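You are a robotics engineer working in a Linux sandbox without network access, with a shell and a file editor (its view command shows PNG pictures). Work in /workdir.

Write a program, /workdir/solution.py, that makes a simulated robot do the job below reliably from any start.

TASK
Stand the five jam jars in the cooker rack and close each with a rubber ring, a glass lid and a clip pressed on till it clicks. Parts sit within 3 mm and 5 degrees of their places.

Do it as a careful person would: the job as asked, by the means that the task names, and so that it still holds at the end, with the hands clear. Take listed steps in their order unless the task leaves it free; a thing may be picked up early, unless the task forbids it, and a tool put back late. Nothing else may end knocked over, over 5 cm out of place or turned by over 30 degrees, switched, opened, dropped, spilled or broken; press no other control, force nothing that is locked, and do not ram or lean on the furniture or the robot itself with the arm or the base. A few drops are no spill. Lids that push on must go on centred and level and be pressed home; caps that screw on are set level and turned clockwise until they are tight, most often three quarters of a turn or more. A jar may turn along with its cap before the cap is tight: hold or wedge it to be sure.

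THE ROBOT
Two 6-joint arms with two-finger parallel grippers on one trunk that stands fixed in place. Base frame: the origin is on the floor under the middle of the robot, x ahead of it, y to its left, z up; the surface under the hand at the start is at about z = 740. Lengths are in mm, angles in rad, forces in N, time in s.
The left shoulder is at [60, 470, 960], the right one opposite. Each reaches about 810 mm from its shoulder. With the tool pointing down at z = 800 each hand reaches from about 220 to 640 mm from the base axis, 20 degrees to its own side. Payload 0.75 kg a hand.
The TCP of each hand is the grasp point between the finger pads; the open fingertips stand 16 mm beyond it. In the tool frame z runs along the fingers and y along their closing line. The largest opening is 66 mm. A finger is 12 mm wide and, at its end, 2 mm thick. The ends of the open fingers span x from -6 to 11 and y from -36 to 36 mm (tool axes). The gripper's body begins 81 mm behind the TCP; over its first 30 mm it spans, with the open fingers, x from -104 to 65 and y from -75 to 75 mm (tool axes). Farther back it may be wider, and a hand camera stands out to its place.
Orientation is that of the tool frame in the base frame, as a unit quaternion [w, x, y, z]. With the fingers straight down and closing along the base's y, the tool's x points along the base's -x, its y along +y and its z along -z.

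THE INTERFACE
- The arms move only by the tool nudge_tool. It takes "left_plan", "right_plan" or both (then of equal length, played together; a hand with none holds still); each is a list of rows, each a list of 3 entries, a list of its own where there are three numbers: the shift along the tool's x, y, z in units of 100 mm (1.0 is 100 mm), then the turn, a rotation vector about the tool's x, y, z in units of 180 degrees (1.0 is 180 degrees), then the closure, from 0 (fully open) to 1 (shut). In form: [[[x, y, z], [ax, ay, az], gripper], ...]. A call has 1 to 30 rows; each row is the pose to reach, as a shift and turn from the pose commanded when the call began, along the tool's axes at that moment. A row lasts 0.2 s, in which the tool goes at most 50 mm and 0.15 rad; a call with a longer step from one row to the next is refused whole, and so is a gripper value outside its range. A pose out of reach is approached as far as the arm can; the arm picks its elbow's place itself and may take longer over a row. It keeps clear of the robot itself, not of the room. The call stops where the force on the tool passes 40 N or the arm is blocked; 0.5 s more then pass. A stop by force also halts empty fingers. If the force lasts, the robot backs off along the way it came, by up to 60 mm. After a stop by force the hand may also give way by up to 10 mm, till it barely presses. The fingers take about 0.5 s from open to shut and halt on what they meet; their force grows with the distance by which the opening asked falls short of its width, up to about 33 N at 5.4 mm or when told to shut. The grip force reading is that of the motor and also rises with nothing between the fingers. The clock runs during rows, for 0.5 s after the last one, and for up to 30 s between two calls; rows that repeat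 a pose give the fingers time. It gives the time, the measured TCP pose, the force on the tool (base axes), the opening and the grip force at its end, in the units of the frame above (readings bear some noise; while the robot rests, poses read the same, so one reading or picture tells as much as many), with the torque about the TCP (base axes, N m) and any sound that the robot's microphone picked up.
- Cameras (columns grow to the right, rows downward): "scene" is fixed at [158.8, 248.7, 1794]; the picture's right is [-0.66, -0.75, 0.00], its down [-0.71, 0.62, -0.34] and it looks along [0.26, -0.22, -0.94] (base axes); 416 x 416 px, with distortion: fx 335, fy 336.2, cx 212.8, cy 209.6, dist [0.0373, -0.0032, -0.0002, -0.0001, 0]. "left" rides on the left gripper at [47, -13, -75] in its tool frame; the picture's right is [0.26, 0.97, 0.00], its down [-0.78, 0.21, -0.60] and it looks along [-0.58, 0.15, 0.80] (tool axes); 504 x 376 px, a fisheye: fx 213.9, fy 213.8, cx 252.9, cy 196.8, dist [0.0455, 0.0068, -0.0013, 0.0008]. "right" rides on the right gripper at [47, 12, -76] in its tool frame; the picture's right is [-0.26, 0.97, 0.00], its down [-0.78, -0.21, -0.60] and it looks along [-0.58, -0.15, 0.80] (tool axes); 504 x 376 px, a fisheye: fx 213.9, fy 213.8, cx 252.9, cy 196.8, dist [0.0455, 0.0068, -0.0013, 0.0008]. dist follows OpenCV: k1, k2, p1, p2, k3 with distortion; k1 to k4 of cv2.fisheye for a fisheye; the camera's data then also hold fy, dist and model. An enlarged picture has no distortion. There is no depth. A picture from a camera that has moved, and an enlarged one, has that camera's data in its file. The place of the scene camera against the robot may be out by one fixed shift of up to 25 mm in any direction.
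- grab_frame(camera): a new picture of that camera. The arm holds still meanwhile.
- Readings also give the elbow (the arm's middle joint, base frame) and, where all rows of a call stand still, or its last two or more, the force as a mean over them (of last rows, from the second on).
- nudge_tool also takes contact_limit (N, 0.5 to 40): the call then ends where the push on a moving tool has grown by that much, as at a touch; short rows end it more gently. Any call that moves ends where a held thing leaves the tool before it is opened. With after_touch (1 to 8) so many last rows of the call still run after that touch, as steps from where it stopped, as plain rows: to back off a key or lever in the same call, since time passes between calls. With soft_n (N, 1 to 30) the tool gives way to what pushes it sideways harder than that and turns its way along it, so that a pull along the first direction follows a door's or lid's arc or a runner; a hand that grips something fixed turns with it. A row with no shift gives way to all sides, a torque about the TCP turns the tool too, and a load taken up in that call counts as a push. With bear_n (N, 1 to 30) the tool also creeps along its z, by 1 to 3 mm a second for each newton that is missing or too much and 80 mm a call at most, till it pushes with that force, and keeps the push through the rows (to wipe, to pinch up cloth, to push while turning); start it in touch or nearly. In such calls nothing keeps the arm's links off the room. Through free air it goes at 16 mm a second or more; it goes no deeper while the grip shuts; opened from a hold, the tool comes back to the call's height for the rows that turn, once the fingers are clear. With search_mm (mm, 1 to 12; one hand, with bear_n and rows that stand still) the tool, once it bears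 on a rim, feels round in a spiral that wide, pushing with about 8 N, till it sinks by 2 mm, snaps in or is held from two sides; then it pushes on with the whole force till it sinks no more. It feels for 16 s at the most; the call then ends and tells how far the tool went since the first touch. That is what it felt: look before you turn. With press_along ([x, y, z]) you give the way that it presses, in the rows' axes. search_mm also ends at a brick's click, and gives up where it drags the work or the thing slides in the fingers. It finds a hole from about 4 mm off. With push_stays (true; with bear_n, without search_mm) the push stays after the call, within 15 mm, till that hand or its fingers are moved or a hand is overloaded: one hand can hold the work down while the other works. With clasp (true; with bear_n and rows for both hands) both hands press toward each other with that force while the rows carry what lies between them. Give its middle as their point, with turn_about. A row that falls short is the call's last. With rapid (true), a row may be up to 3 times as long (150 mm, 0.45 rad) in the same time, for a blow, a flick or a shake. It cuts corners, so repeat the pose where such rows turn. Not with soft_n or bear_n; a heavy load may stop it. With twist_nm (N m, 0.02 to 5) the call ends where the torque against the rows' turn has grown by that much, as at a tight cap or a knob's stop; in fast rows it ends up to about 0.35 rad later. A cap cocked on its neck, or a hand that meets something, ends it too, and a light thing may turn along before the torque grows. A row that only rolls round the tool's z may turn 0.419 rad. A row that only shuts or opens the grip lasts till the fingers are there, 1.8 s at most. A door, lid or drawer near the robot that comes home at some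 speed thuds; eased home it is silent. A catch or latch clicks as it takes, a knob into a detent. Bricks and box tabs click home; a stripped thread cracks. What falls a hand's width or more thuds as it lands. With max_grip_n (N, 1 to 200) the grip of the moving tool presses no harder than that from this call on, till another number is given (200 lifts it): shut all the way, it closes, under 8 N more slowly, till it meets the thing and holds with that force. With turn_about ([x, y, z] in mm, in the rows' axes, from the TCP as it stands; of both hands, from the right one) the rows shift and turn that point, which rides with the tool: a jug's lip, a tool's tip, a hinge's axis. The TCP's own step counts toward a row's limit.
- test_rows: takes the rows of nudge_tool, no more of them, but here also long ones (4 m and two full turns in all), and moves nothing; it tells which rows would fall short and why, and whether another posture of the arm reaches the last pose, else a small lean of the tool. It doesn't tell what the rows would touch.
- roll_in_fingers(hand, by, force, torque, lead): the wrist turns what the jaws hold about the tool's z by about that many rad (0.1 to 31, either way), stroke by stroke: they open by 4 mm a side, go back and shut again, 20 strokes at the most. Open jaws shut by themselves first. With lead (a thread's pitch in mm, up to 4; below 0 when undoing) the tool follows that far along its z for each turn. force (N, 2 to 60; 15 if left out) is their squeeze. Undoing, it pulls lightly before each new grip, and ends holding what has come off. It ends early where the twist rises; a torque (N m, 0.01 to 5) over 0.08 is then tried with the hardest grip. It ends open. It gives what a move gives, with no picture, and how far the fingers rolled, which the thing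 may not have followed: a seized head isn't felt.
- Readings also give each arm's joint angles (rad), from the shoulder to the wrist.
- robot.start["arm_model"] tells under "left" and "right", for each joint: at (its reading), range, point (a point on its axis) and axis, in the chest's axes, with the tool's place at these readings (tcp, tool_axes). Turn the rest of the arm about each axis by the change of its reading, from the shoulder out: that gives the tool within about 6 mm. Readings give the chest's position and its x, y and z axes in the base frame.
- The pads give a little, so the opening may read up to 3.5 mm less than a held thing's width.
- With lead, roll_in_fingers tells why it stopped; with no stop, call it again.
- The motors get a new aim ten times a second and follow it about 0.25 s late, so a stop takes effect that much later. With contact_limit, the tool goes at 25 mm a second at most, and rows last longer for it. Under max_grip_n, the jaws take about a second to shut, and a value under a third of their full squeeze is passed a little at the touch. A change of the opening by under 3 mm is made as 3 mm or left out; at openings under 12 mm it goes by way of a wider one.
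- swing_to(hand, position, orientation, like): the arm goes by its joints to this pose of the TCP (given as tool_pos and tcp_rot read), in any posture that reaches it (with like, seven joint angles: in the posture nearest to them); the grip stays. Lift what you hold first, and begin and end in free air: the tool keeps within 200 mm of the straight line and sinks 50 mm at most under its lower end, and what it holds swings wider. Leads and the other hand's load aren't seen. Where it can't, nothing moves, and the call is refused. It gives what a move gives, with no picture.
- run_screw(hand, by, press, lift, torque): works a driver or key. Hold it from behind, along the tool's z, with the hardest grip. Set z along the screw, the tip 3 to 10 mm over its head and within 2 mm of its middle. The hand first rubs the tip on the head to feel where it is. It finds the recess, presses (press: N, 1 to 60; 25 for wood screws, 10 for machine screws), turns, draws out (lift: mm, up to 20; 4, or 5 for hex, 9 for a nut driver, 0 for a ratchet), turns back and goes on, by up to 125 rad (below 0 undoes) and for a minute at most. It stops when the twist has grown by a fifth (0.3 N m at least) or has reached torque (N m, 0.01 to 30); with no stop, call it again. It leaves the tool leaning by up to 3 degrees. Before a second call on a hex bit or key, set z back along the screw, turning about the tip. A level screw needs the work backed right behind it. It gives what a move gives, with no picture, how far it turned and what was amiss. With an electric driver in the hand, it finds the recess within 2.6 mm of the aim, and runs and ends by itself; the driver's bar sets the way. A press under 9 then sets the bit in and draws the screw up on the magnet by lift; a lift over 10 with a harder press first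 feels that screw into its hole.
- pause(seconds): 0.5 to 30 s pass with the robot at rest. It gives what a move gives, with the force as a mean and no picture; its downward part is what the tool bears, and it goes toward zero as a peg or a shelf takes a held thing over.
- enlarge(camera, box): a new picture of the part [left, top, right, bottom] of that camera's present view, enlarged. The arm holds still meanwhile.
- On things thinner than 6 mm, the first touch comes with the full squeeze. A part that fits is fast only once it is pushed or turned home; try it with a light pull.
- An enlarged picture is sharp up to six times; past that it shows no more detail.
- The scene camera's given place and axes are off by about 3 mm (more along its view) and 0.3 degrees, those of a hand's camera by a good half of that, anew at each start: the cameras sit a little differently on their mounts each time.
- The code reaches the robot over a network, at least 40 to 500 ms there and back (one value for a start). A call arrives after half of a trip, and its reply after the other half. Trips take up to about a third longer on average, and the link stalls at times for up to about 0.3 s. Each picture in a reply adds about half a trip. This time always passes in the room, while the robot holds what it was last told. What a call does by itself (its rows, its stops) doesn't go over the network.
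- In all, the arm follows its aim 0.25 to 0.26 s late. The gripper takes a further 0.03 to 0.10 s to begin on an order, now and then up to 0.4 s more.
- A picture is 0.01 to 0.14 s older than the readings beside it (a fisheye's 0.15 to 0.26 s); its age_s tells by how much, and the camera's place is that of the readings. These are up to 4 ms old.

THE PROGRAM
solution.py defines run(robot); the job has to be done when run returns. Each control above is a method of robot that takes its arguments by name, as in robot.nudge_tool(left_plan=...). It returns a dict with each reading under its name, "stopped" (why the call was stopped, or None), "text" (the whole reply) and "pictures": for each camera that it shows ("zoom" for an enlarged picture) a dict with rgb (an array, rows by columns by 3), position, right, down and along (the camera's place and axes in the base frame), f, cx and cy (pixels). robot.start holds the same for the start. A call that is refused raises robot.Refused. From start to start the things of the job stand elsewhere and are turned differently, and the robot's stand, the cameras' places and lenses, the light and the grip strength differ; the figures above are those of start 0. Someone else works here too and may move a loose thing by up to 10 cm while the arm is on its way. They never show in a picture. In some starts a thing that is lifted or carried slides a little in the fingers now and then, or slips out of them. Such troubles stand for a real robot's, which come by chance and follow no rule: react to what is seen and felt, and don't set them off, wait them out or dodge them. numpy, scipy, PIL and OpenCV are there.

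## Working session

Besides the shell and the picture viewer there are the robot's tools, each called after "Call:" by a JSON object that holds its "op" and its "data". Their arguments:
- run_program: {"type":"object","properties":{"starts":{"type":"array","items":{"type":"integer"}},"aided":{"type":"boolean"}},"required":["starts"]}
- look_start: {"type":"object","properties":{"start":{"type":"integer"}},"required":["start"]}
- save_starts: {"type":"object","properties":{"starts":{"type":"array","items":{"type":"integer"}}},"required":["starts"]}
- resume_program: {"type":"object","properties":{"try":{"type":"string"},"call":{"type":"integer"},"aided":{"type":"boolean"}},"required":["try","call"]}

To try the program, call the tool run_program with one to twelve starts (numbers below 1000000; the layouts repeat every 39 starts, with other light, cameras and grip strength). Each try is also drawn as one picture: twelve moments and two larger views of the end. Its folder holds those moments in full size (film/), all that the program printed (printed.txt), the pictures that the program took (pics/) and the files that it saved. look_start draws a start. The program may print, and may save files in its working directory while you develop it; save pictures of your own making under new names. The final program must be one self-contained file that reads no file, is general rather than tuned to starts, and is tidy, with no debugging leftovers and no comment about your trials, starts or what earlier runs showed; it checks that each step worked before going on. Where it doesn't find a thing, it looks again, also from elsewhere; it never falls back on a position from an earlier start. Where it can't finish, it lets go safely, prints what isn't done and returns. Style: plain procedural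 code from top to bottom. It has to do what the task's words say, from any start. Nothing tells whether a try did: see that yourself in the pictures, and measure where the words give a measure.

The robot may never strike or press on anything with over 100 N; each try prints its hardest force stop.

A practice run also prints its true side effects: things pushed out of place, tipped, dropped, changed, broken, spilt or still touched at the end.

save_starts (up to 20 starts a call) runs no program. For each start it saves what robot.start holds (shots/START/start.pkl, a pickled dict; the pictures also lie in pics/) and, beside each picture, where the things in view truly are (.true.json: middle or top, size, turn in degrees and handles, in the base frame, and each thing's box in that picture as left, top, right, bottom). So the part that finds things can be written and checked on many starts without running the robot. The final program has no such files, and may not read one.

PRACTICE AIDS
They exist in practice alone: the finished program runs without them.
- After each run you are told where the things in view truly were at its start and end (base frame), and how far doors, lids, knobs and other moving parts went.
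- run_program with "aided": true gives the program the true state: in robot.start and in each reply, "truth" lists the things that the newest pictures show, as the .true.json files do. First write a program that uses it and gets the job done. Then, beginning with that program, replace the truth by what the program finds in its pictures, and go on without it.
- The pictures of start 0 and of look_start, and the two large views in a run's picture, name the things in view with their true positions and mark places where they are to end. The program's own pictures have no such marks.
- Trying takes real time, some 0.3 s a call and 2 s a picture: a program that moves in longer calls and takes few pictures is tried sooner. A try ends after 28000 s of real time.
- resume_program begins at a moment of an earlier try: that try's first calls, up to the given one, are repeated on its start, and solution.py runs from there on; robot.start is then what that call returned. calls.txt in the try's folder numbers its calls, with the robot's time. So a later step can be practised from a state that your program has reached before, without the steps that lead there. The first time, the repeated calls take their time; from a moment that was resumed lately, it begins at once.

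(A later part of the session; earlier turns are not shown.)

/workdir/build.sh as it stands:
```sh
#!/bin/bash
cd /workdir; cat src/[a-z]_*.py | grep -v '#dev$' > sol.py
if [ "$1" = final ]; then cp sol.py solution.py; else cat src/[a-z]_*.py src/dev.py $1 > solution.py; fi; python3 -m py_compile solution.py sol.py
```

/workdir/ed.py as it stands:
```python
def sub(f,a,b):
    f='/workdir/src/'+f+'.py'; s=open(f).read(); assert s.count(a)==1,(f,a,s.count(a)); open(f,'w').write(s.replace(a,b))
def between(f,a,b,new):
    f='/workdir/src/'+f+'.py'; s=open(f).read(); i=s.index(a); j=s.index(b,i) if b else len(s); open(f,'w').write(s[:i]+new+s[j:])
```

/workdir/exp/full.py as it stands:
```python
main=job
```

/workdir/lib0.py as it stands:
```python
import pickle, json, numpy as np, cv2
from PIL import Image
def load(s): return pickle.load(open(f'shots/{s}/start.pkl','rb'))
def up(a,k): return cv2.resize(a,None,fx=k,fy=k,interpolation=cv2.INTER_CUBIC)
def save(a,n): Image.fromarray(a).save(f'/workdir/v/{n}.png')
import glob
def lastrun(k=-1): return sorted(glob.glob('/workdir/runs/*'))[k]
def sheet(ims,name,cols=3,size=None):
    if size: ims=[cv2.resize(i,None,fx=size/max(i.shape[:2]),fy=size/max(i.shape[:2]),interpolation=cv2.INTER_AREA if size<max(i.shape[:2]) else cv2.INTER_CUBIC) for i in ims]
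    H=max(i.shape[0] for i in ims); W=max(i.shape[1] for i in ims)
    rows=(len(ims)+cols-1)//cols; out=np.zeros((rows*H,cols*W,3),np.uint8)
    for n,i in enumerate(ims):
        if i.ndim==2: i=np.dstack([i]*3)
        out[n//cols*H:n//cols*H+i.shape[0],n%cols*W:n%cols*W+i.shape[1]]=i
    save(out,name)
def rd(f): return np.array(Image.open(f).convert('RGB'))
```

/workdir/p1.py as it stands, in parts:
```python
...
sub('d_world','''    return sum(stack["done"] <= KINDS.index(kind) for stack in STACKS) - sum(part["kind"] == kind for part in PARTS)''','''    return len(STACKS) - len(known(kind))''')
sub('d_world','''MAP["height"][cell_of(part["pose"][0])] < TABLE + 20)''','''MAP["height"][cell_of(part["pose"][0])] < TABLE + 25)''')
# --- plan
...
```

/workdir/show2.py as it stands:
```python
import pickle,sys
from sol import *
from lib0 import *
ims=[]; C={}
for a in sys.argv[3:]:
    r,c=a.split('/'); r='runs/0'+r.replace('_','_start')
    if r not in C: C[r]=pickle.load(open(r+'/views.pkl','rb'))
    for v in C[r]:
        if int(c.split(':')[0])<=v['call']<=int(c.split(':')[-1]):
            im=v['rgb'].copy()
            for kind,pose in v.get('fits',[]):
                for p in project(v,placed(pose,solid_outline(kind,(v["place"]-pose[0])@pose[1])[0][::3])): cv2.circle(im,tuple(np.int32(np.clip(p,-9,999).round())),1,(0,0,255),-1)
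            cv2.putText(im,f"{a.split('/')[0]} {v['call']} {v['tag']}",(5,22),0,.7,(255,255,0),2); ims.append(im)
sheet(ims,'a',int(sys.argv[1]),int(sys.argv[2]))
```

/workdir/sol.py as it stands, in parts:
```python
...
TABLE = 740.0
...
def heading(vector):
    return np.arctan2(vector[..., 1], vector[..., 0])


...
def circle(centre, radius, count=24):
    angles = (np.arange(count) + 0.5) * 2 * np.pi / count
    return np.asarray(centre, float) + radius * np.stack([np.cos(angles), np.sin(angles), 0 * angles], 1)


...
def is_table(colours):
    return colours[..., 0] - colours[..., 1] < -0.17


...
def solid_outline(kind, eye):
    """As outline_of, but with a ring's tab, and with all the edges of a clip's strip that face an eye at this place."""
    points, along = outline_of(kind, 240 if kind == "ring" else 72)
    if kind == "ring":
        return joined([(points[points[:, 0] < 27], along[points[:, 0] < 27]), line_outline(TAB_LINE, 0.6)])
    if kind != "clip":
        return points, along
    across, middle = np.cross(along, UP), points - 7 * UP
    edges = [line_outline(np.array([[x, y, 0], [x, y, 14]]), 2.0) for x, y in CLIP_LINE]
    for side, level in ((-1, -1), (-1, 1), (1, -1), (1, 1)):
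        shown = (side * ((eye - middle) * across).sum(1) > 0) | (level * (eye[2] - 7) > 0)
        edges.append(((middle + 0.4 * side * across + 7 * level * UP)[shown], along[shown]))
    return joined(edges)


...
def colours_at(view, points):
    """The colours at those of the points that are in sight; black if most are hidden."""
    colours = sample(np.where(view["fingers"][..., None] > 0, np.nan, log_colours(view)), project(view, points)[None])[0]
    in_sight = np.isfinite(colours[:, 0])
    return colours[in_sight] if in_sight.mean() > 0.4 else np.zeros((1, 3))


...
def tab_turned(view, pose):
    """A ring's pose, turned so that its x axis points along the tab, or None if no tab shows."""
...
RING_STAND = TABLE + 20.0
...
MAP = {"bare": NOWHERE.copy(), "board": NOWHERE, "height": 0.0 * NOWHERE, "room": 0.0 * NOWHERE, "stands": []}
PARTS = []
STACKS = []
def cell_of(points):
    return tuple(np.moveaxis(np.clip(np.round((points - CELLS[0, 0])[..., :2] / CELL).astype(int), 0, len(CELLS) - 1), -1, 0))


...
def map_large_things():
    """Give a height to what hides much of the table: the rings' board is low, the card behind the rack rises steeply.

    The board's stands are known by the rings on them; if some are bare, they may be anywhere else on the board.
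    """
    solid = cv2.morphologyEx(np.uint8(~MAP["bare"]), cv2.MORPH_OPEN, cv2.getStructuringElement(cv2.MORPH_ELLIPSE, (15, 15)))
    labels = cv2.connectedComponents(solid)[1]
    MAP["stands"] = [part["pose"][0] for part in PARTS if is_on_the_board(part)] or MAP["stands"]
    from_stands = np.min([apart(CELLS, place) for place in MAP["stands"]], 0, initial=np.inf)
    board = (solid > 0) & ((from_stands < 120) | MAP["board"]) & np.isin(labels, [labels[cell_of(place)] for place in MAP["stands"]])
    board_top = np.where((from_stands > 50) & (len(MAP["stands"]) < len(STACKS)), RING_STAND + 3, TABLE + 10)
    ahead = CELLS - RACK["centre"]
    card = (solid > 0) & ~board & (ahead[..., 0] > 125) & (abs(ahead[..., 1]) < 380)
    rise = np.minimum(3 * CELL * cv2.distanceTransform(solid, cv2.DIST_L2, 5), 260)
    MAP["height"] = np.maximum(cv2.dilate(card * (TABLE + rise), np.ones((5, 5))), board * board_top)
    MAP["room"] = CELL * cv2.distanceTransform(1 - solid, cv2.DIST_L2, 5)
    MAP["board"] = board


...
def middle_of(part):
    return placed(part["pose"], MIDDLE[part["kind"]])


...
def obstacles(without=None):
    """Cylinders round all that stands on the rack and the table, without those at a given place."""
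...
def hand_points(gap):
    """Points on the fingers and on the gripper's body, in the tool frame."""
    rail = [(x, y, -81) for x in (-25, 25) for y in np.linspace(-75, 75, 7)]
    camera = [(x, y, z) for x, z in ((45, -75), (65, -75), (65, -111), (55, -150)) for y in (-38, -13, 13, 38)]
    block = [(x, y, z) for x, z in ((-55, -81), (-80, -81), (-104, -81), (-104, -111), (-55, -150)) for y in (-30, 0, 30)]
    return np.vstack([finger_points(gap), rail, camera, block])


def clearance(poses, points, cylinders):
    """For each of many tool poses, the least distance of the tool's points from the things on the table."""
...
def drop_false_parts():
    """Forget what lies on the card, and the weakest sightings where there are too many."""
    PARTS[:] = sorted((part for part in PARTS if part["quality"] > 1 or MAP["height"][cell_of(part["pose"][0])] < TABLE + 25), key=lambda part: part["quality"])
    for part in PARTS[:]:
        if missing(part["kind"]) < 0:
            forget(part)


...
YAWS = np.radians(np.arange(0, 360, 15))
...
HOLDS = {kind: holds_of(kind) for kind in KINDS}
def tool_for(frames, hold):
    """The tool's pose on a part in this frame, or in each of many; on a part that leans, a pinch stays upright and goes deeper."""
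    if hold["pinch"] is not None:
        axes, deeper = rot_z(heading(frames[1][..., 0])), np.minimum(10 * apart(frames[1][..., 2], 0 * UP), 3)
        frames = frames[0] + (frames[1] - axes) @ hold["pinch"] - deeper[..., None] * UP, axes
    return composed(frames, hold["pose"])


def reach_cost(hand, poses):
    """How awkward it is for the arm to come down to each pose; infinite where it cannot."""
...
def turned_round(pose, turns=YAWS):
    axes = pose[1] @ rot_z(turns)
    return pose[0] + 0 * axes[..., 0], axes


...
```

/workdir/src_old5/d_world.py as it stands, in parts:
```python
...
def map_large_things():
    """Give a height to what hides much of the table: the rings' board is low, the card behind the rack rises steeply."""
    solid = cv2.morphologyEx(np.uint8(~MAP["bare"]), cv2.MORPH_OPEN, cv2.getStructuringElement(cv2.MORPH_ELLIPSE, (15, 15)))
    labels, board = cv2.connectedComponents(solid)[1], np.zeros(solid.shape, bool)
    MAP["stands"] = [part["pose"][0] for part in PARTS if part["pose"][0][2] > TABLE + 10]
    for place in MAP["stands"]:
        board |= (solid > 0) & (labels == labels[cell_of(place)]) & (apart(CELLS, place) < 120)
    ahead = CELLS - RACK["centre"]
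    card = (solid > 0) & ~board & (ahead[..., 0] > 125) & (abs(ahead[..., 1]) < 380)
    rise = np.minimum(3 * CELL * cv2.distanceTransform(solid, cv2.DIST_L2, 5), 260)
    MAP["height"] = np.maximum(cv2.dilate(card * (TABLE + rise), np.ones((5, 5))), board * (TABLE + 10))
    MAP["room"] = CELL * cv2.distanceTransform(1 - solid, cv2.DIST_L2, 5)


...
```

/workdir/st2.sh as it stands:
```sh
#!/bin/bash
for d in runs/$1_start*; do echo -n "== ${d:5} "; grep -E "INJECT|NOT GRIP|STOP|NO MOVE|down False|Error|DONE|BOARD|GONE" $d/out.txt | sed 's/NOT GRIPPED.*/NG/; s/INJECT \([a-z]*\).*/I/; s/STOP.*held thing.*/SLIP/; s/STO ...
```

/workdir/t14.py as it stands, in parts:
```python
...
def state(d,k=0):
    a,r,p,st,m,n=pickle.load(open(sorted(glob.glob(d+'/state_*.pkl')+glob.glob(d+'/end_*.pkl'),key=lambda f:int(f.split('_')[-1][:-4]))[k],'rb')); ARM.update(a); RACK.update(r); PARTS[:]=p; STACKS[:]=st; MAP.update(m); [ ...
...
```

Call:
{"op": "run_program", "data": {"starts": [123,124,126,128,129,131,132,133], "aided": true}}

```text
start 123: the program ran to its end; ended at 2620 s after 1569 calls; force stops 0; side effects: none; picture: runs/039_start123/film.png
truly, at the start (base frame, mm): cooker rack middle [467.0, 19.0, 761.0], turned -89.0 degrees; jam jar middle [479.0, 485.0, 773.0], turned -49.0 degrees; rubber ring middle [605.0, -162.0, 761.0], turned -68.0 degrees; glass lid middle [317.0, -168.0, 745.0], turned -137.0 degrees; jam jar middle [751.0, 328.0, 773.0], turned 145.0 degrees; rubber ring middle [609.0, -244.0, 761.0], turned -123.0 degrees; glass lid middle [430.0, -230.0, 745.0], turned -112.0 degrees; jam jar middle [555.0, 235.0, 773.0], turned 65.0 degrees; rubber ring middle [612.0, -333.0, 761.0], turned -83.0 degrees; glass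 lid middle [390.0, -327.0, 745.0], turned -131.0 degrees; jam jar middle [322.0, 236.0, 773.0], turned 9.0 degrees; rubber ring middle [528.0, -209.0, 761.0], turned -48.0 degrees; glass lid middle [310.0, -1.0, 745.0], turned 179.0 degrees; jam jar middle [444.0, 232.0, 773.0], turned 167.0 degrees; rubber ring middle [531.0, -292.0, 761.0], turned -103.0 degrees; glass lid middle [288.0, -338.0, 745.0], turned -141.0 degrees
truly, at the end (base frame, mm): cooker rack middle [467.0, 19.0, 761.0], turned -89.0 degrees; jam jar middle [544.0, 19.0, 781.0], turned 132.0 degrees; rubber ring middle [541.0, 17.0, 809.0], turned -48.0 degrees; glass lid middle [407.0, -28.0, 816.0], turned 166.0 degrees; jam jar middle [408.0, 63.0, 781.0], turned 145.0 degrees; rubber ring middle [404.0, -30.0, 809.0], turned -63.0 degrees; glass lid middle [543.0, 20.0, 816.0], turned 8.0 degrees; jam jar middle [494.0, -54.0, 781.0], turned -26.0 degrees; rubber ring middle [405.0, 60.0, 809.0], turned -62.0 degrees; glass lid middle [408.0, 63.0, 816.0], turned 156.0 degrees; jam jar middle [491.0, 89.0, 781.0], turned -50.0 degrees; rubber ring middle [468.0, -50.0, 784.0], turned -130.0 degrees; glass lid middle [491.0, 89.0, 816.0], turned -166.0 degrees; jam jar middle [407.0, -28.0, 781.0], turned 108.0 degrees; rubber ring middle [491.0, 93.0, 809.0], turned -171.0 degrees; glass lid middle [288.0, -338.0, 745.0], turned -141.0 degrees
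Not done: the place near x 483, y -52 lacks its ring, lid, clip.

start 124: the program ran to its end; ended at 3893 s after 2331 calls; force stops 1, the hardest at 40 N; side effects: none; picture: runs/039_start124/film.png
truly, at the start (base frame, mm): cooker rack middle [484.0, 69.0, 761.0], turned -91.0 degrees; jam jar middle [487.0, 504.0, 773.0], turned -136.0 degrees; rubber ring middle [590.0, -125.0, 761.0], turned -71.0 degrees; glass lid middle [352.0, -337.0, 745.0], turned 89.0 degrees; jam jar middle [579.0, 509.0, 773.0], turned -7.0 degrees; rubber ring middle [590.0, -207.0, 761.0], turned -126.0 degrees; glass lid middle [407.0, -181.0, 745.0], turned 5.0 degrees; jam jar middle [519.0, 273.0, 773.0], turned -53.0 degrees; rubber ring middle [589.0, -296.0, 761.0], turned -86.0 degrees; glass lid middle [428.0, -286.0, 745.0], turned -90.0 degrees; jam jar middle [379.0, 371.0, 773.0], turned 74.0 degrees; rubber ring middle [512.0, -168.0, 761.0], turned -51.0 degrees; glass lid middle [319.0, -111.0, 745.0], turned 104.0 degrees; jam jar middle [786.0, 411.0, 773.0], turned -175.0 degrees; rubber ring middle [510.0, -251.0, 761.0], turned -106.0 degrees; glass lid middle [316.0, -241.0, 745.0], turned -41.0 degrees
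truly, at the end (base frame, mm): cooker rack middle [484.0, 69.0, 761.0], turned -91.0 degrees; jam jar middle [423.0, 25.0, 781.0], turned -121.0 degrees; rubber ring middle [512.0, 143.0, 809.0], turned 178.0 degrees; glass lid middle [426.0, 113.0, 816.0], turned 30.0 degrees; jam jar middle [562.0, 66.0, 781.0], turned -37.0 degrees; rubber ring middle [507.0, -7.0, 809.0], turned -33.0 degrees; glass lid middle [512.0, 140.0, 816.0], turned 96.0 degrees; jam jar middle [509.0, -4.0, 781.0], turned -27.0 degrees; rubber ring middle [424.0, 109.0, 809.0], turned -31.0 degrees; glass lid middle [510.0, -4.0, 816.0], turned -31.0 degrees; jam jar middle [511.0, 140.0, 781.0], turned 149.0 degrees; rubber ring middle [420.0, 21.0, 809.0], turned -45.0 degrees; glass lid middle [503.0, 59.0, 753.0], turned 52.0 degrees; jam jar middle [426.0, 114.0, 781.0], turned -174.0 degrees; rubber ring middle [566.0, 65.0, 809.0], turned 90.0 degrees; glass lid middle [563.0, 65.0, 816.0], turned -146.0 degrees
Not done: the place near x 430, y 20 lacks its lid, clip.

start 126: the program ran to its end; ended at 1386 s after 991 calls; force stops 0; side effects: none; picture: runs/039_start126/film.png
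truly, at the start (base frame, mm): cooker rack middle [473.0, 123.0, 761.0], turned -89.0 degrees; jam jar middle [298.0, 482.0, 773.0], turned -42.0 degrees; rubber ring middle [605.0, -88.0, 761.0], turned -72.0 degrees; glass lid middle [306.0, 86.0, 745.0], turned -27.0 degrees; jam jar middle [600.0, 374.0, 773.0], turned -87.0 degrees; rubber ring middle [603.0, -170.0, 761.0], turned -127.0 degrees; glass lid middle [404.0, -85.0, 745.0], turned 95.0 degrees; jam jar middle [362.0, 391.0, 773.0], turned 18.0 degrees; rubber ring middle [599.0, -259.0, 761.0], turned -87.0 degrees; glass lid middle [429.0, -268.0, 745.0], turned -102.0 degrees; jam jar middle [408.0, 484.0, 773.0], turned 131.0 degrees; rubber ring middle [526.0, -129.0, 761.0], turned -52.0 degrees; glass lid middle [316.0, -66.0, 745.0], turned 3.0 degrees; jam jar middle [442.0, 326.0, 773.0], turned -88.0 degrees; rubber ring middle [522.0, -211.0, 761.0], turned -107.0 degrees; glass lid middle [338.0, -284.0, 745.0], turned 93.0 degrees
truly, at the end (base frame, mm): cooker rack middle [473.0, 123.0, 761.0], turned -89.0 degrees; jam jar middle [411.0, 164.0, 781.0], turned -58.0 degrees; rubber ring middle [408.0, 160.0, 809.0], turned -33.0 degrees; glass lid middle [497.0, 193.0, 816.0], turned -28.0 degrees; jam jar middle [497.0, 52.0, 781.0], turned -93.0 degrees; rubber ring middle [603.0, -170.0, 761.0], turned -127.0 degrees; glass lid middle [410.0, -5.0, 745.0], turned 121.0 degrees; jam jar middle [497.0, 193.0, 781.0], turned -102.0 degrees; rubber ring middle [495.0, 49.0, 809.0], turned -33.0 degrees; glass lid middle [497.0, 52.0, 816.0], turned 2.0 degrees; jam jar middle [412.0, 79.0, 781.0], turned 180.0 degrees; rubber ring middle [547.0, 126.0, 809.0], turned -151.0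 degrees; glass lid middle [549.0, 123.0, 816.0], turned 20.0 degrees; jam jar middle [549.0, 122.0, 781.0], turned -89.0 degrees; rubber ring middle [499.0, 196.0, 809.0], turned 148.0 degrees; glass lid middle [410.0, 164.0, 816.0], turned 3.0 degrees
Not done: the place near x 402, y 78 lacks its ring, lid, clip.

start 128: the program ran to its end; ended at 1792 s after 1031 calls; force stops 0; side effects: none; picture: runs/039_start128/film.png
truly, at the start (base frame, mm): cooker rack middle [540.0, -2.0, 761.0], turned -88.0 degrees; jam jar middle [583.0, 411.0, 773.0], turned 17.0 degrees; rubber ring middle [615.0, -186.0, 761.0], turned -69.0 degrees; glass lid middle [353.0, -9.0, 745.0], turned 65.0 degrees; jam jar middle [582.0, 309.0, 773.0], turned -19.0 degrees; rubber ring middle [617.0, -268.0, 761.0], turned -124.0 degrees; glass lid middle [433.0, -176.0, 745.0], turned -94.0 degrees; jam jar middle [622.0, 192.0, 773.0], turned 131.0 degrees; rubber ring middle [617.0, -357.0, 761.0], turned -84.0 degrees; glass lid middle [338.0, -227.0, 745.0], turned -62.0 degrees; jam jar middle [482.0, 429.0, 773.0], turned -25.0 degrees; rubber ring middle [537.0, -231.0, 761.0], turned -49.0 degrees; glass lid middle [374.0, -361.0, 745.0], turned -59.0 degrees; jam jar middle [417.0, 264.0, 773.0], turned 117.0 degrees; rubber ring middle [538.0, -314.0, 761.0], turned -104.0 degrees; glass lid middle [288.0, -104.0, 745.0], turned 77.0 degrees
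truly, at the end (base frame, mm): cooker rack middle [540.0, -2.0, 761.0], turned -88.0 degrees; jam jar middle [564.0, 70.0, 781.0], turned -11.0 degrees; rubber ring middle [615.0, -4.0, 809.0], turned -61.0 degrees; glass lid middle [563.0, 70.0, 816.0], turned 80.0 degrees; jam jar middle [567.0, -73.0, 781.0], turned -120.0 degrees; rubber ring middle [476.0, 38.0, 809.0], turned -63.0 degrees; glass lid middle [480.0, 39.0, 816.0], turned -169.0 degrees; jam jar middle [480.0, -51.0, 781.0], turned 117.0 degrees; rubber ring middle [619.0, -349.0, 761.0], turned -83.0 degrees; glass lid middle [567.0, -72.0, 816.0], turned -154.0 degrees; jam jar middle [480.0, 40.0, 781.0], turned -101.0 degrees; rubber ring middle [564.0, 74.0, 809.0], turned 179.0 degrees; glass lid middle [374.0, -361.0, 745.0], turned -59.0 degrees; jam jar middle [618.0, -1.0, 781.0], turned -19.0 degrees; rubber ring middle [571.0, -72.0, 809.0], turned -93.0 degrees; glass lid middle [619.0, -1.0, 816.0], turned -44.0 degrees
Not done: the place near x 474, y -51 lacks its ring, lid, clip.

start 129: the program ran to its end; ended at 2959 s after 1606 calls; force stops 0; side effects: none; picture: runs/039_start129/film.png
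truly, at the start (base frame, mm): cooker rack middle [541.0, 15.0, 761.0], turned -91.0 degrees; jam jar middle [764.0, 299.0, 773.0], turned -91.0 degrees; rubber ring middle [648.0, -197.0, 761.0], turned -66.0 degrees; glass lid middle [370.0, -82.0, 745.0], turned -116.0 degrees; jam jar middle [674.0, 291.0, 773.0], turned 18.0 degrees; rubber ring middle [654.0, -279.0, 761.0], turned -121.0 degrees; glass lid middle [475.0, -245.0, 745.0], turned -95.0 degrees; jam jar middle [366.0, 97.0, 773.0], turned 150.0 degrees; rubber ring middle [659.0, -367.0, 761.0], turned -81.0 degrees; glass lid middle [467.0, -331.0, 745.0], turned 4.0 degrees; jam jar middle [565.0, 344.0, 773.0], turned -41.0 degrees; rubber ring middle [573.0, -246.0, 761.0], turned -46.0 degrees; glass lid middle [385.0, -197.0, 745.0], turned -4.0 degrees; jam jar middle [425.0, 390.0, 773.0], turned -155.0 degrees; rubber ring middle [577.0, -328.0, 761.0], turned -101.0 degrees; glass lid middle [368.0, -306.0, 745.0], turned -23.0 degrees
truly, at the end (base frame, mm): cooker rack middle [541.0, 14.0, 761.0], turned -91.0 degrees; jam jar middle [482.0, 59.0, 781.0], turned -78.0 degrees; rubber ring middle [564.0, -60.0, 809.0], turned -11.0 degrees; glass lid middle [617.0, 10.0, 816.0], turned -131.0 degrees; jam jar middle [481.0, -30.0, 781.0], turned 7.0 degrees; rubber ring middle [478.0, -32.0, 809.0], turned -59.0 degrees; glass lid middle [482.0, -30.0, 816.0], turned -20.0 degrees; jam jar middle [565.0, -57.0, 781.0], turned 137.0 degrees; rubber ring middle [613.0, 11.0, 809.0], turned -107.0 degrees; glass lid middle [565.0, -56.0, 816.0], turned -91.0 degrees; jam jar middle [566.0, 84.0, 781.0], turned -42.0 degrees; rubber ring middle [480.0, 56.0, 809.0], turned -47.0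 degrees; glass lid middle [483.0, 59.0, 816.0], turned -94.0 degrees; jam jar middle [617.0, 11.0, 781.0], turned -80.0 degrees; rubber ring middle [566.0, 43.0, 771.0], turned 28.0 degrees; glass lid middle [368.0, -306.0, 745.0], turned -23.0 degrees
Not done: the place near x 564, y 86 lacks its ring, lid, clip.

start 131: the program ran to its end; ended at 5776 s after 2401 calls; force stops 5, the hardest at 40 N; side effects: none; picture: runs/039_start131/film.png
truly, at the start (base frame, mm): cooker rack middle [470.0, -30.0, 761.0], turned -90.0 degrees; jam jar middle [694.0, 210.0, 773.0], turned 96.0 degrees; rubber ring middle [593.0, -239.0, 761.0], turned -64.0 degrees; glass lid middle [316.0, -361.0, 745.0], turned -162.0 degrees; jam jar middle [591.0, 414.0, 773.0], turned 96.0 degrees; rubber ring middle [602.0, -321.0, 761.0], turned -119.0 degrees; glass lid middle [429.0, -258.0, 745.0], turned -91.0 degrees; jam jar middle [395.0, 335.0, 773.0], turned 144.0 degrees; rubber ring middle [611.0, -409.0, 761.0], turned -79.0 degrees; glass lid middle [428.0, -386.0, 745.0], turned -86.0 degrees; jam jar middle [566.0, 244.0, 773.0], turned 176.0 degrees; rubber ring middle [520.0, -292.0, 761.0], turned -44.0 degrees; glass lid middle [316.0, -453.0, 745.0], turned 78.0 degrees; jam jar middle [408.0, 237.0, 773.0], turned 43.0 degrees; rubber ring middle [528.0, -374.0, 761.0], turned -99.0 degrees; glass lid middle [319.0, -222.0, 745.0], turned 147.0 degrees
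truly, at the end (base frame, mm): cooker rack middle [470.0, -30.0, 761.0], turned -90.0 degrees; jam jar middle [410.0, 15.0, 781.0], turned 81.0 degrees; glass lid middle [495.0, -105.0, 816.0], turned 80.0 degrees; glass lid middle [497.0, 41.0, 816.0], turned -165.0 degrees; jam jar middle [494.0, -104.0, 781.0], turned -142.0 degrees; rubber ring middle [497.0, -108.0, 809.0], turned 28.0 degrees; glass lid middle [410.0, 16.0, 816.0], turned 47.0 degrees; jam jar middle [410.0, -76.0, 781.0], turned 162.0 degrees; glass lid middle [409.0, -75.0, 816.0], turned 3.0 degrees; jam jar middle [547.0, -31.0, 781.0], turned 118.0 degrees; glass lid middle [548.0, -30.0, 816.0], turned 58.0 degrees; jar clip middle [502.0, 449.0, 747.0], turned 133.0 degrees; jar clip middle [260.0, 113.0, 747.0], turned -131.0 degrees; jar clip middle [555.0, 135.0, 747.0], turned 28.0 degrees; jar clip middle [317.0, 279.0, 760.0], turned 91.0 degrees; jar clip middle [701.0, 316.0, 747.0], turned 153.0 degrees
EXC

start 132: the program ran to its end; ended at 2351 s after 1326 calls; force stops 0; side effects: none; picture: runs/039_start132/film.png
truly, at the start (base frame, mm): cooker rack middle [470.0, -30.0, 761.0], turned -90.0 degrees; jam jar middle [586.0, 171.0, 773.0], turned 154.0 degrees; rubber ring middle [583.0, -250.0, 761.0], turned -73.0 degrees; glass lid middle [372.0, -223.0, 745.0], turned -156.0 degrees; jam jar middle [385.0, 440.0, 773.0], turned -127.0 degrees; rubber ring middle [579.0, -332.0, 761.0], turned -128.0 degrees; glass lid middle [728.0, -349.0, 745.0], turned -31.0 degrees; jam jar middle [298.0, -15.0, 773.0], turned 51.0 degrees; rubber ring middle [574.0, -420.0, 761.0], turned -88.0 degrees; glass lid middle [301.0, -107.0, 745.0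], turned 167.0 degrees; jam jar middle [374.0, 304.0, 773.0], turned 37.0 degrees; rubber ring middle [502.0, -290.0, 761.0], turned -53.0 degrees; glass lid middle [369.0, -451.0, 745.0], turned 112.0 degrees; jam jar middle [639.0, 300.0, 773.0], turned -110.0 degrees; rubber ring middle [497.0, -372.0, 761.0], turned -108.0 degrees; glass lid middle [391.0, -325.0, 745.0], turned 144.0 degrees
truly, at the end (base frame, mm): cooker rack middle [470.0, -30.0, 761.0], turned -90.0 degrees; jam jar middle [407.0, -72.0, 781.0], turned -174.0 degrees; rubber ring middle [493.0, 37.0, 809.0], turned -38.0 degrees; glass lid middle [495.0, -102.0, 816.0], turned 12.0 degrees; jam jar middle [495.0, 41.0, 781.0], turned -82.0 degrees; rubber ring middle [545.0, -31.0, 809.0], turned -84.0 degrees; glass lid middle [407.0, -73.0, 816.0], turned 88.0 degrees; jam jar middle [495.0, -101.0, 781.0], turned -36.0 degrees; rubber ring middle [495.0, -105.0, 809.0], turned -1.0 degrees; glass lid middle [495.0, 39.0, 816.0], turned -148.0 degrees; jam jar middle [411.0, 14.0, 781.0], turned 136.0 degrees; rubber ring middle [408.0, 14.0, 809.0], turned -84.0 degrees; glass lid middle [412.0, 14.0, 816.0], turned 53.0 degrees; jam jar middle [549.0, -31.0, 781.0], turned 90.0 degrees; rubber ring middle [407.0, -75.0, 809.0], turned -9.0 degrees; glass lid middle [549.0, -31.0, 816.0], turned 74.0 degrees

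start 133: the program ran to its end; ended at 1253 s after 902 calls; force stops 0; side effects: none; picture: runs/039_start133/film.png
truly, at the start (base frame, mm): cooker rack middle [487.0, -36.0, 761.0], turned 94.0 degrees; jam jar middle [476.0, 441.0, 773.0], turned 173.0 degrees; rubber ring middle [594.0, -249.0, 761.0], turned -66.0 degrees; glass lid middle [261.0, -120.0, 745.0], turned 130.0 degrees; jam jar middle [704.0, 286.0, 773.0], turned -165.0 degrees; rubber ring middle [600.0, -331.0, 761.0], turned -121.0 degrees; glass lid middle [428.0, -300.0, 745.0], turned -90.0 degrees; jam jar middle [580.0, 359.0, 773.0], turned -20.0 degrees; rubber ring middle [605.0, -419.0, 761.0], turned -81.0 degrees; glass lid middle [329.0, -339.0, 745.0], turned -98.0 degrees; jam jar middle [497.0, 226.0, 773.0], turned 43.0 degrees; rubber ring middle [519.0, -298.0, 761.0], turned -46.0 degrees; glass lid middle [313.0, -220.0, 745.0], turned -64.0 degrees; jam jar middle [605.0, 223.0, 773.0], turned -46.0 degrees; rubber ring middle [523.0, -380.0, 761.0], turned -101.0 degrees; glass lid middle [302.0, -444.0, 745.0], turned 178.0 degrees
truly, at the end (base frame, mm): cooker rack middle [487.0, -36.0, 761.0], turned 94.0 degrees; jam jar middle [554.0, -77.0, 781.0], turned 123.0 degrees; rubber ring middle [543.0, 13.0, 809.0], turned -60.0 degrees; glass lid middle [261.0, -120.0, 745.0], turned 130.0 degrees; jam jar middle [460.0, 33.0, 781.0], turned 134.0 degrees; rubber ring middle [483.0, -75.0, 776.0], turned -146.0 degrees; glass lid middle [546.0, 16.0, 816.0], turned 15.0 degrees; jam jar middle [469.0, -110.0, 781.0], turned 25.0 degrees; rubber ring middle [554.0, -81.0, 809.0], turned 2.0 degrees; glass lid middle [553.0,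 -77.0, 816.0], turned 38.0 degrees; jam jar middle [413.0, -42.0, 781.0], turned 39.0 degrees; rubber ring middle [410.0, -44.0, 809.0], turned -66.0 degrees; glass lid middle [460.0, 34.0, 816.0], turned -170.0 degrees; jam jar middle [547.0, 15.0, 781.0], turned -93.0 degrees; rubber ring middle [458.0, 30.0, 809.0], turned -30.0 degrees; glass lid middle [414.0, -43.0, 816.0], turned -76.0 degrees
Not done: the place near x 470, y -91 lacks its ring, lid, clip.
```

```bash
cd /workdir; ./st2.sh 039
```

```text
== 039_start123 234:I 316:I 436:I 490:NG 543:NG 561:NG 581:NG 599:NG 614:NG 632:NG 655:NG 673:NG 690:NG 706:NG 724:NG 774:I 957:I 1057:NM-ring 1129:NG 1149:NG 1173:NG 1565:DONE [4, 4, 4, 4, 1] 

== 039_start124 260:I 313:I 402:I 442:FORCE 475:SLIP 475:NG 590:NG 675:I 1034:NM-lid 1423:I 1498:NM-lid 2331:DONE [4, 4, 4, 2, 4] 

== 039_start126 199:I 362:I 420:I 572:NM-ring 587:NM-ring 668:I 854:I 956:NM-ring 973:NM-ring 991:DONE [4, 4, 4, 1, 4] 

== 039_start128 189:I 373:I 407:I 538:NG 665:NM-ring 680:NM-ring 790:I 843:I 996:NM-ring 1013:NM-ring 1031:DONE [4, 4, 4, 1, 4] 

== 039_start129 150:I 324:I 400:NG 426:NG 453:NG 486:SLIP 856:I 1562:SLIP 1562:DF 1580:NM-ring 1592:NM-ring 1606:DONE [4, 1, 4, 4, 4] 

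== 039_start131 270:I 359:I 391:I 609:I 715:I 763:NG 765:SLIP 788:NG 789:FORCE 814:NG 816:SLIP 839:NG 876:NG 877:FORCE 925:NG 927:SLIP 950:NG 952:SLIP 988:NG 990:SLIP 1027:NG 1029:SLIP 1076:NG 1137:NG 1139:SLIP 1174:NG 1176:SLIP 1199:NG 1201:SLIP 1226:NG 1228:SLIP 1252:NG 1254:SLIP 1278:NG 1280:SLIP 1306:NG 1308:SLIP 1331:NG 1333:SLIP 1358:NG 1360:SLIP 1383:NG 1385:SLIP 1408:NG 1410:SLIP 1435:NG 1437:SLIP 1472:NG 1474:SLIP 1521:NG 1546:NG 1571:NG 1572:FORCE 1573:SLIP 1609:NG 1611:SLIP 1648:NG 1650:SLIP 1709:NG 1711:SLIP 1747:NG 1749:SLIP 1774:NG 1811:NG 1813:SLIP 1851:NG 1853:SLIP 1876:NG 1901:NG 1903:SLIP 1926:NG 1928:SLIP 1951:NG 1953:SLIP 1979:NG 1981:SLIP 2004:NG 2006:SLIP 2029:NG 2031:SLIP 2055:NG 2056

== 039_start132 176:I 329:SLIP 440:I 537:I 615:NG 632:NG 760:I 815:DF 827:DF 839:DF 979:I 1325:DONE [4, 4, 4, 4, 4] 

== 039_start133 209:I 345:I 402:I 473:NM-ring 486:NM-ring 560:I 674:I 873:NM-ring 888:NM-ring 902:DONE [4, 1, 4, 4, 4] 
```

```bash
cd /workdir; for s in 126 128; do echo == $s; grep -E "MOVE ring|INJECT|NO MOVE|NOT GRIP|stray|BOARD|MOVE lid.*relay" runs/039_start$s/out.txt | cut -c1-125 | head -28; done; cat > t66.py <<'E'
from t14 import *
np.set_printoptions(precision=1,suppress=True,linewidth=200)
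for d in ('039_start126','039_start128'):
    state('runs/'+d,-1); print(d,[(p['kind'],p['pose'][0]) for p in PARTS],MAP['stands'])
    p=[p for p in PARTS if p['kind']=='ring'][0]; print(np.degrees(heading(p['pose'][1][:,0])),p['pose'][1][2])
    for h in HOLDS['ring'][:12]:
        g=tool_for(turned_round(p['pose'],YAWS[:1]),h); print(round(np.degrees(np.arcsin(-h['pose'][1][2,0]))),clearance(g,hand_points(h['gap']),obstacles(middle_of(p))),reach_cost('right',g),reach_cost('left',g),end=' | ')
    print()
E
OMP_NUM_THREADS=1 timeout 300 python3 t66.py
```

```text
== 126
[199] INJECT swing [433.7 313.9 897.8]
[316] MOVE ring right 20 32 3.82 [ 532.3 -203.1  760. ] -> [401.7  78.2 808. ] seat
[345] MOVE ring left 20 32 0.37 [400.3  79.8 808.5] -> [479.5 199.8 808. ] seat
[362] INJECT down [433.2 147.1 932.1]
[369] stray 0.97 [454.  130.7 749.2]
[378] MOVE ring left -12 32 29.42 [454.  131.4 747.5] -> [479.5 199.8 808. ] seat
[404] MOVE ring left 20 32 1.31 [477.  203.3 811.2] -> [479.5 199.8 808. ] seat
[420] INJECT down [496.5 227.8 895.3]
[427] stray 0.95 [476.2 198.8 808.2]
[436] MOVE ring left 32 32 1.87 [475.1 200.6 811.7] -> [479.5 199.8 808. ] seat
[461] MOVE ring right 20 32 4.07 [ 530.2 -117.6  760. ] -> [401.7  78.2 808. ] seat
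[489] MOVE ring left 20 32 0.65 [401.9  81.7 808.3] -> [535.7 132.2 808. ] seat
[517] MOVE ring right 32 32 2.84 [608.  -72.7 760. ] -> [395.  165.3 808. ] seat
[546] MOVE ring right 20 32 0.78 [ 612.4 -244.6  760. ] -> [488.2  57.3 808. ] seat
[572] NO MOVE ring [array([ 622.6, -150.4,  740. ])]
[576] stray 0.97 [ 610.8 -158.   760. ]
[587] NO MOVE ring [array([ 611. , -157.8,  757.5])]
[592] stray 0.97 [ 610.6 -158.3  761.7]
[668] INJECT swing [404.8  -9.6 902.5]
[854] INJECT swing [338.6 403.  894.3]
[956] NO MOVE ring [array([ 611.2, -158.2,  757.2])]
[962] stray 0.97 [ 610.5 -158.2  761.8]
[973] NO MOVE ring [array([ 611.3, -158. ,  756.5])]
[978] stray 0.97 [ 610.7 -158.   760.5]
== 128
[189] INJECT down [560.5 -74.7 890.5]
[355] MOVE ring right 43 32 4.51 [ 546.4 -311.   760. ] -> [552.6  72.2 808. ] seat
[373] INJECT swing [ 533.7 -237.8  902.1]
[380] stray 0.59 [ 561.4 -233.   765.1]
[391] MOVE ring right 20 32 5.32 [ 541.4 -225.8  760. ] -> [474.2 -50.8 808. ] seat
[407] INJECT swing [ 514.9 -246.4  893.5]
[414] stray 0.73 [ 534.5 -222.   764.3]
[425] MOVE ring right 20 32 5.17 [ 535.4 -221.2  760.8] -> [474.2 -50.8 808. ] seat
[437] MOVE ring right 8 32 6.03 [ 535.8 -221.3  761.4] -> [474.2 -50.8 808. ] seat
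[466] MOVE ring left 43 32 2.77 [472.6 -49.9 807.7] -> [552.6  72.2 808. ] seat
[498] MOVE ring right 32 32 6.22 [ 564.  -231.1  761.6] -> [608.6   3.7 808. ] seat
[511] MOVE ring right 20 17 22.51 [ 589.5 -244.9  761.6] -> [ 370. -120.  740.] relay
[523] MOVE ring right 32 32 7.3 [ 592.  -245.3  757.7] -> [608.6   3.7 808. ] seat
[538] NOT GRIPPED [ 2.2 -0.5  4.4] F [-0.4 -0.5  4. ]
[545] stray 0.71 [ 585.4 -239.8  755.6]
[556] MOVE ring right 32 32 8.32 [ 617.5 -178.1  760. ] -> [608.6   3.7 808. ] seat
[586] MOVE ring right 20 17 9.05 [ 586.7 -240.   753.4] -> [290.  40. 740.] relay
[611] MOVE ring right 20 32 0.83 [ 622.5 -263.7  760. ] -> [469.8  39.7 808. ] seat
[638] MOVE ring right 32 32 4.69 [291.7  45.7 740.6] -> [560.6 -68.6 808. ] seat
[665] NO MOVE ring [array([ 640.3, -344.3,  740. ])]
[669] stray 0.95 [ 628.7 -341.9  763. ]
[680] NO MOVE ring [array([ 628.8, -342.1,  758.5])]
[685] stray 0.95 [ 628.  -341.8  763.6]
[790] INJECT swing [ 425.4 -173.3  893.9]
[843] INJECT rise [399.2 343.5 788.1]
[996] NO MOVE ring [array([ 628.9, -342. ,  758.9])]
[1002] stray 0.95 [ 628.2 -342.1  763.2]
[1013] NO MOVE ring [array([ 628.9, -342. ,  759.8])]
039_start126 [('lid', array([404.3,  -3.1, 740. ])), ('ring', array([ 611.1, -157.9,  757.3])), ('clip', array([351.8,   2.5, 739.7]))] [array([ 530.2, -117.6,  760. ]), array([608. , -72.7, 760. ]), array([ 532.3, -203.1,  760. ]), array([ 612.4, -244.6,  760. ])]
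145.75289237892324 [0. 0. 1.]
8 [-9.8] [inf] [inf] | 20 [-11.9] [1.6] [inf] | 32 [-13.7] [1.4] [inf] | 43 [-13.7] [1.9] [inf] | 53 [-13.7] [3.4] [inf] | 0 [-7.7] [inf] [inf] | -12 [-7.7] [inf] [inf] | 8 [-7.7] [inf] [inf] | 20 [-7.7] [inf] [inf] | 32 [-7.7] [inf] [inf] | 43 [-7.7] [inf] [inf] | 53 [-7.7] [inf] [inf] | 
039_start128 [('lid', array([ 380.8, -364.7,  740. ])), ('clip', array([242.8, 271.1, 740. ])), ('ring', array([ 628.8, -342. ,  758.8]))] [array([ 541.4, -225.8,  760. ]), array([ 622.5, -263.7,  760. ]), array([ 546.4, -311. ,  760. ]), array([ 617.2, -178.5,  760. ])]
-169.7873132246925 [0. 0. 1.]
8 [-8.3] [0.] [inf] | 20 [-10.4] [0.1] [inf] | 32 [-12.2] [inf] [inf] | 43 [-12.2] [inf] [inf] | 53 [-12.2] [inf] [inf] | 0 [-6.2] [0.1] [inf] | -12 [-6.2] [2.] [inf] | 8 [-6.2] [inf] [inf] | 20 [-6.2] [inf] [inf] | 32 [-6.2] [inf] [inf] | 43 [-6.2] [inf] [inf] | 53 [-6.2] [inf] [inf] | 
```

```bash
cd /workdir && cat > p4.py <<'E'
from ed import *
sub('d_world','''    """Give a height to what hides much of the table: the rings' board is low, the card behind the rack rises steeply.

    The board's stands are known by the rings on them; if some are bare, they may be anywhere else on the board.
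    """
''','''    """Give a height to what hides much of the table: the rings' board is low, the card behind the rack rises steeply."""
''')
sub('d_world','''    board_top = np.where((from_stands > 50) & (len(MAP["stands"]) < len(STACKS)), RING_STAND + 3, TABLE + 10)
''','')
sub('d_world','board * board_top','board * (TABLE + 10)')
sub('d_world','''MAP["height"][cell_of(part["pose"][0])] < TABLE + 25)''','''MAP["height"][cell_of(part["pose"][0])] < TABLE + 20)''')
sub('d_world','''            if kind == "ring":
                pose = tab_turned(view, pose) or pose
''','''            if kind == "ring":
                if (height == TABLE) != (is_table(colours_at(view, circle(pose[0], 8))).mean() > 0.5):
                    continue
                pose = tab_turned(view, pose) or pose
''')
E
python3 p4.py; ./build.sh exp/full.py; for s in 123 129 133; do echo == $s; grep -E "MOVE ring|INJECT|NO MOVE|NOT GRIP|STOP|sight ring.*deg \[ *-?[1-9]" runs/039_start$s/out.txt | awk -F'[][]' '$2>380' | cut -c1-118 | head -17; done
```

```text
== 123
[393] MOVE ring right 20 32 0.63 [ 622.1 -321.2  760. ] -> [389.8  59.8 808. ] seat
[419] MOVE ring right 20 32 0.65 [ 530.9 -201.5  760. ] -> [482.6 -51.8 808. ] seat
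[436] INJECT down [469.8 -80.9 893.6]
[452]   sight ring 0.92 [  9.1  15.4 -35. ] deg [36.3 66.5  0.9]
[457] MOVE ring left 43 17 13.21 [456.4 -34.1 780.7] -> [ 330. -100.  740.] relay
[461]   sight ring 0.82 [ 3.5 -4.3  7.3] deg [ 4.   5.2 -0. ]
[465] MOVE ring right 43 17 12.88 [459.9 -38.4 788. ] -> [ 470. -380.  740.] relay
[471]   sight ring 0.91 [-5.8  3.5 -1.4] deg [35.8 68.  -1.4]
[477] MOVE ring right 8 17 12.99 [454.1 -34.9 786.7] -> [ 470. -380.  740.] relay
[483]   sight ring 0.92 [ 2.1 -1.8  0.6] deg [36.5 67.7  0.3]
[490] NOT GRIPPED [1.1 1.4 6.3] F [-1.7 -2.6  9.5]
[499] MOVE ring right 20 17 25.48 [456.2 -36.7 787.3] -> [ 470. -380.  740.] relay
[505]   sight ring 0.65 [  4.8 -20.9  17. ] deg [17.4 79.7  4.2]
[511] MOVE ring right 32 17 9.31 [461.  -57.6 804.3] -> [ 470. -380.  740.] relay
[517]   sight ring 0.97 [ -2.7  13.4 -19.5] deg [28.2 52.1 -0.1]
[522] MOVE ring right 8 17 32.23 [458.3 -44.2 784.8] -> [ 470. -380.  740.] relay
[528]   sight ring 0.98 [-2.1 -0.1 -0.4] deg [21.6 81.6  0.2]
== 129
[389] MOVE ring left 8 32 3.33 [392.1 105.5 741.5] -> [564.1  85.9 808. ] seat
[400] NOT GRIPPED [ 0.1 -2.8  4.3] F [-2.7  2.8  6.5]
[416] MOVE ring left 8 32 3.34 [391.3 112.3 742.3] -> [564.1  85.9 808. ] seat
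[426] NOT GRIPPED [ 0.5 -3.2  4.9] F [-3.6  4.1  8.6]
[442] MOVE ring left 8 32 3.24 [392.3 114.  741.2] -> [564.1  85.9 808. ] seat
[453] NOT GRIPPED [ 1.9 -3.1  4.5] F [-3.5  3.7  8.6]
[469] MOVE ring left 43 32 5.26 [401.  116.1 740.8] -> [564.1  85.9 808. ] seat
[486] STOP stopped in row 3 (left hand): the held thing left the tool; the commanded pose is now the measured one
[501] MOVE ring right 20 32 5.35 [ 665.6 -364.3  760. ] -> [476.6 -30.2 808. ] seat
[530] MOVE ring left 32 32 3.66 [475.8 -31.5 807.7] -> [564.1  85.9 808. ] seat
[563] MOVE ring left 32 32 4.07 [564.3  86.8 808. ] -> [613.5  14.4 808. ] seat
[590] MOVE ring right 20 32 1.06 [ 577.2 -242.2  760. ] -> [478.   57.9 808. ] seat
[618] MOVE ring right 20 32 1.32 [ 652.3 -192.5  760. ] -> [563.1 -56.2 808. ] seat
[645] MOVE ring right 20 32 0.68 [ 659.2 -278.7  760. ] -> [476.6 -30.2 808. ] seat
[856] INJECT down [451.5 -57.5 931.8]
[1505] MOVE ring left 20 17 10.25 [498.9 163.1 741.8] -> [350. 180. 740.] relay
[1536] MOVE ring left 43 32 4.64 [349.7 177.9 740.6] -> [564.1  85.9 808. ] seat
== 133
[390] MOVE ring right 20 32 1.37 [ 607.2 -400.5  760. ] -> [553.5 -58.8 808. ] seat
[402] INJECT rise [ 575.  -405.7  801.6]
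[419] MOVE ring right 20 32 1.41 [ 609.9 -401.2  757.8] -> [553.5 -58.8 808. ] seat
[445] MOVE ring right 8 32 0.58 [ 520.5 -277.4  760. ] -> [413.4 -25.3 808. ] seat
[473] NO MOVE ring [array([478.8, -58.3, 775.5])]
[483]   sight ring 0.93 [-2.5 -3.   9.3] deg [-67.1  -3.5  -0.1]
[486] NO MOVE ring [array([478.8, -58.4, 775.9])]
[495]   sight ring 0.93 [-1.5 -2.4  8.8] deg [-66.4  -4.6   0.8]
[560] INJECT rise [ 329.9 -319.6  792.4]
[674] INJECT swing [345.2 -92.9 905.4]
[873] NO MOVE ring [array([479.7, -57.6, 774.4])]
[885]   sight ring 0.93 [-1.8 -2.8  9.1] deg [-66.7   1.1   0.1]
[888] NO MOVE ring [array([479.7, -58. , 773.3])]
[897]   sight ring 0.93 [-2.6 -5.6 13.1] deg [-65.8  -0.3   0.6]
```

```bash
cd /workdir && python3 show2.py 4 320 39_123/449:452 39_123/483 39_123/528 39_133/477:483 39_133/882 39_129/393 39_129/1586:1589 39_124/1030:1034; grep -E "INJECT|NO MOVE|MOVE lid" runs/039_start124/out.txt | cut -c1-110 | tail -9;  sed -n '/^\[345/,/^\[390/p' runs/039_start133/out.txt | cut -c1-110 | head -12
```

```text
[986] MOVE lid right 32 66 0.97 [ 365.  -341.4  740. ] -> [428.7 109.5 810. ] seat
[1009] MOVE lid right 20 66 0.65 [ 440.1 -288.5  740. ] -> [512.4  -3.7 810. ] seat
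[1034] NO MOVE lid []
[1423] INJECT swing [411.3 337.3 893.5]
[1498] NO MOVE lid []
[1661] MOVE lid right 32 66 3.56 [541.4 -63.5 740. ] -> [429.9  20.1 810. ] seat
[1828] MOVE lid right 20 66 4.04 [542.2 -63.6 740. ] -> [429.9  20.1 810. ] seat
[1995] MOVE lid right 43 66 3.63 [544.  -64.2 740. ] -> [429.9  20.1 810. ] seat
[2162] MOVE lid right 43 66 3.26 [544.4 -64.1 740. ] -> [429.9  20.1 810. ] seat
[345] INJECT swing [508.7 -74.4 893.2]
[347] PUT FAILED 0.0
[352] stray 0.2 [ 499.8 -329.4  817.4]
[355] stray 0.72 [479.6 -57.2 774.9]
[361]   sight ring 0.92 [-0.8 -1.1  0.6] deg [-67.2  -3.5  -0.1]
[361]    cover 0.49 tilt 67.28
[364] rack seen [-0.2 -0.2  0. ] 0.15
[364] MOVE ring right 8 32 0.91 [ 526.1 -362.8  760. ] -> [460.   50.4 808. ] seat
[368]   sight ring 1.02 [-0.2 -0.3 -0.9] deg [0. 0. 0.]
[368]    cover 0.94 tilt 0.0
[374] grip ring 12.2 miss [-0.4  0.1 -0.3] F [-1.1 -0.6  2.6] 12.7
[380]   held ring 0.94 [-0.3 -0.4  0.3] deg [ 0.5 -0.3  0.4]
```

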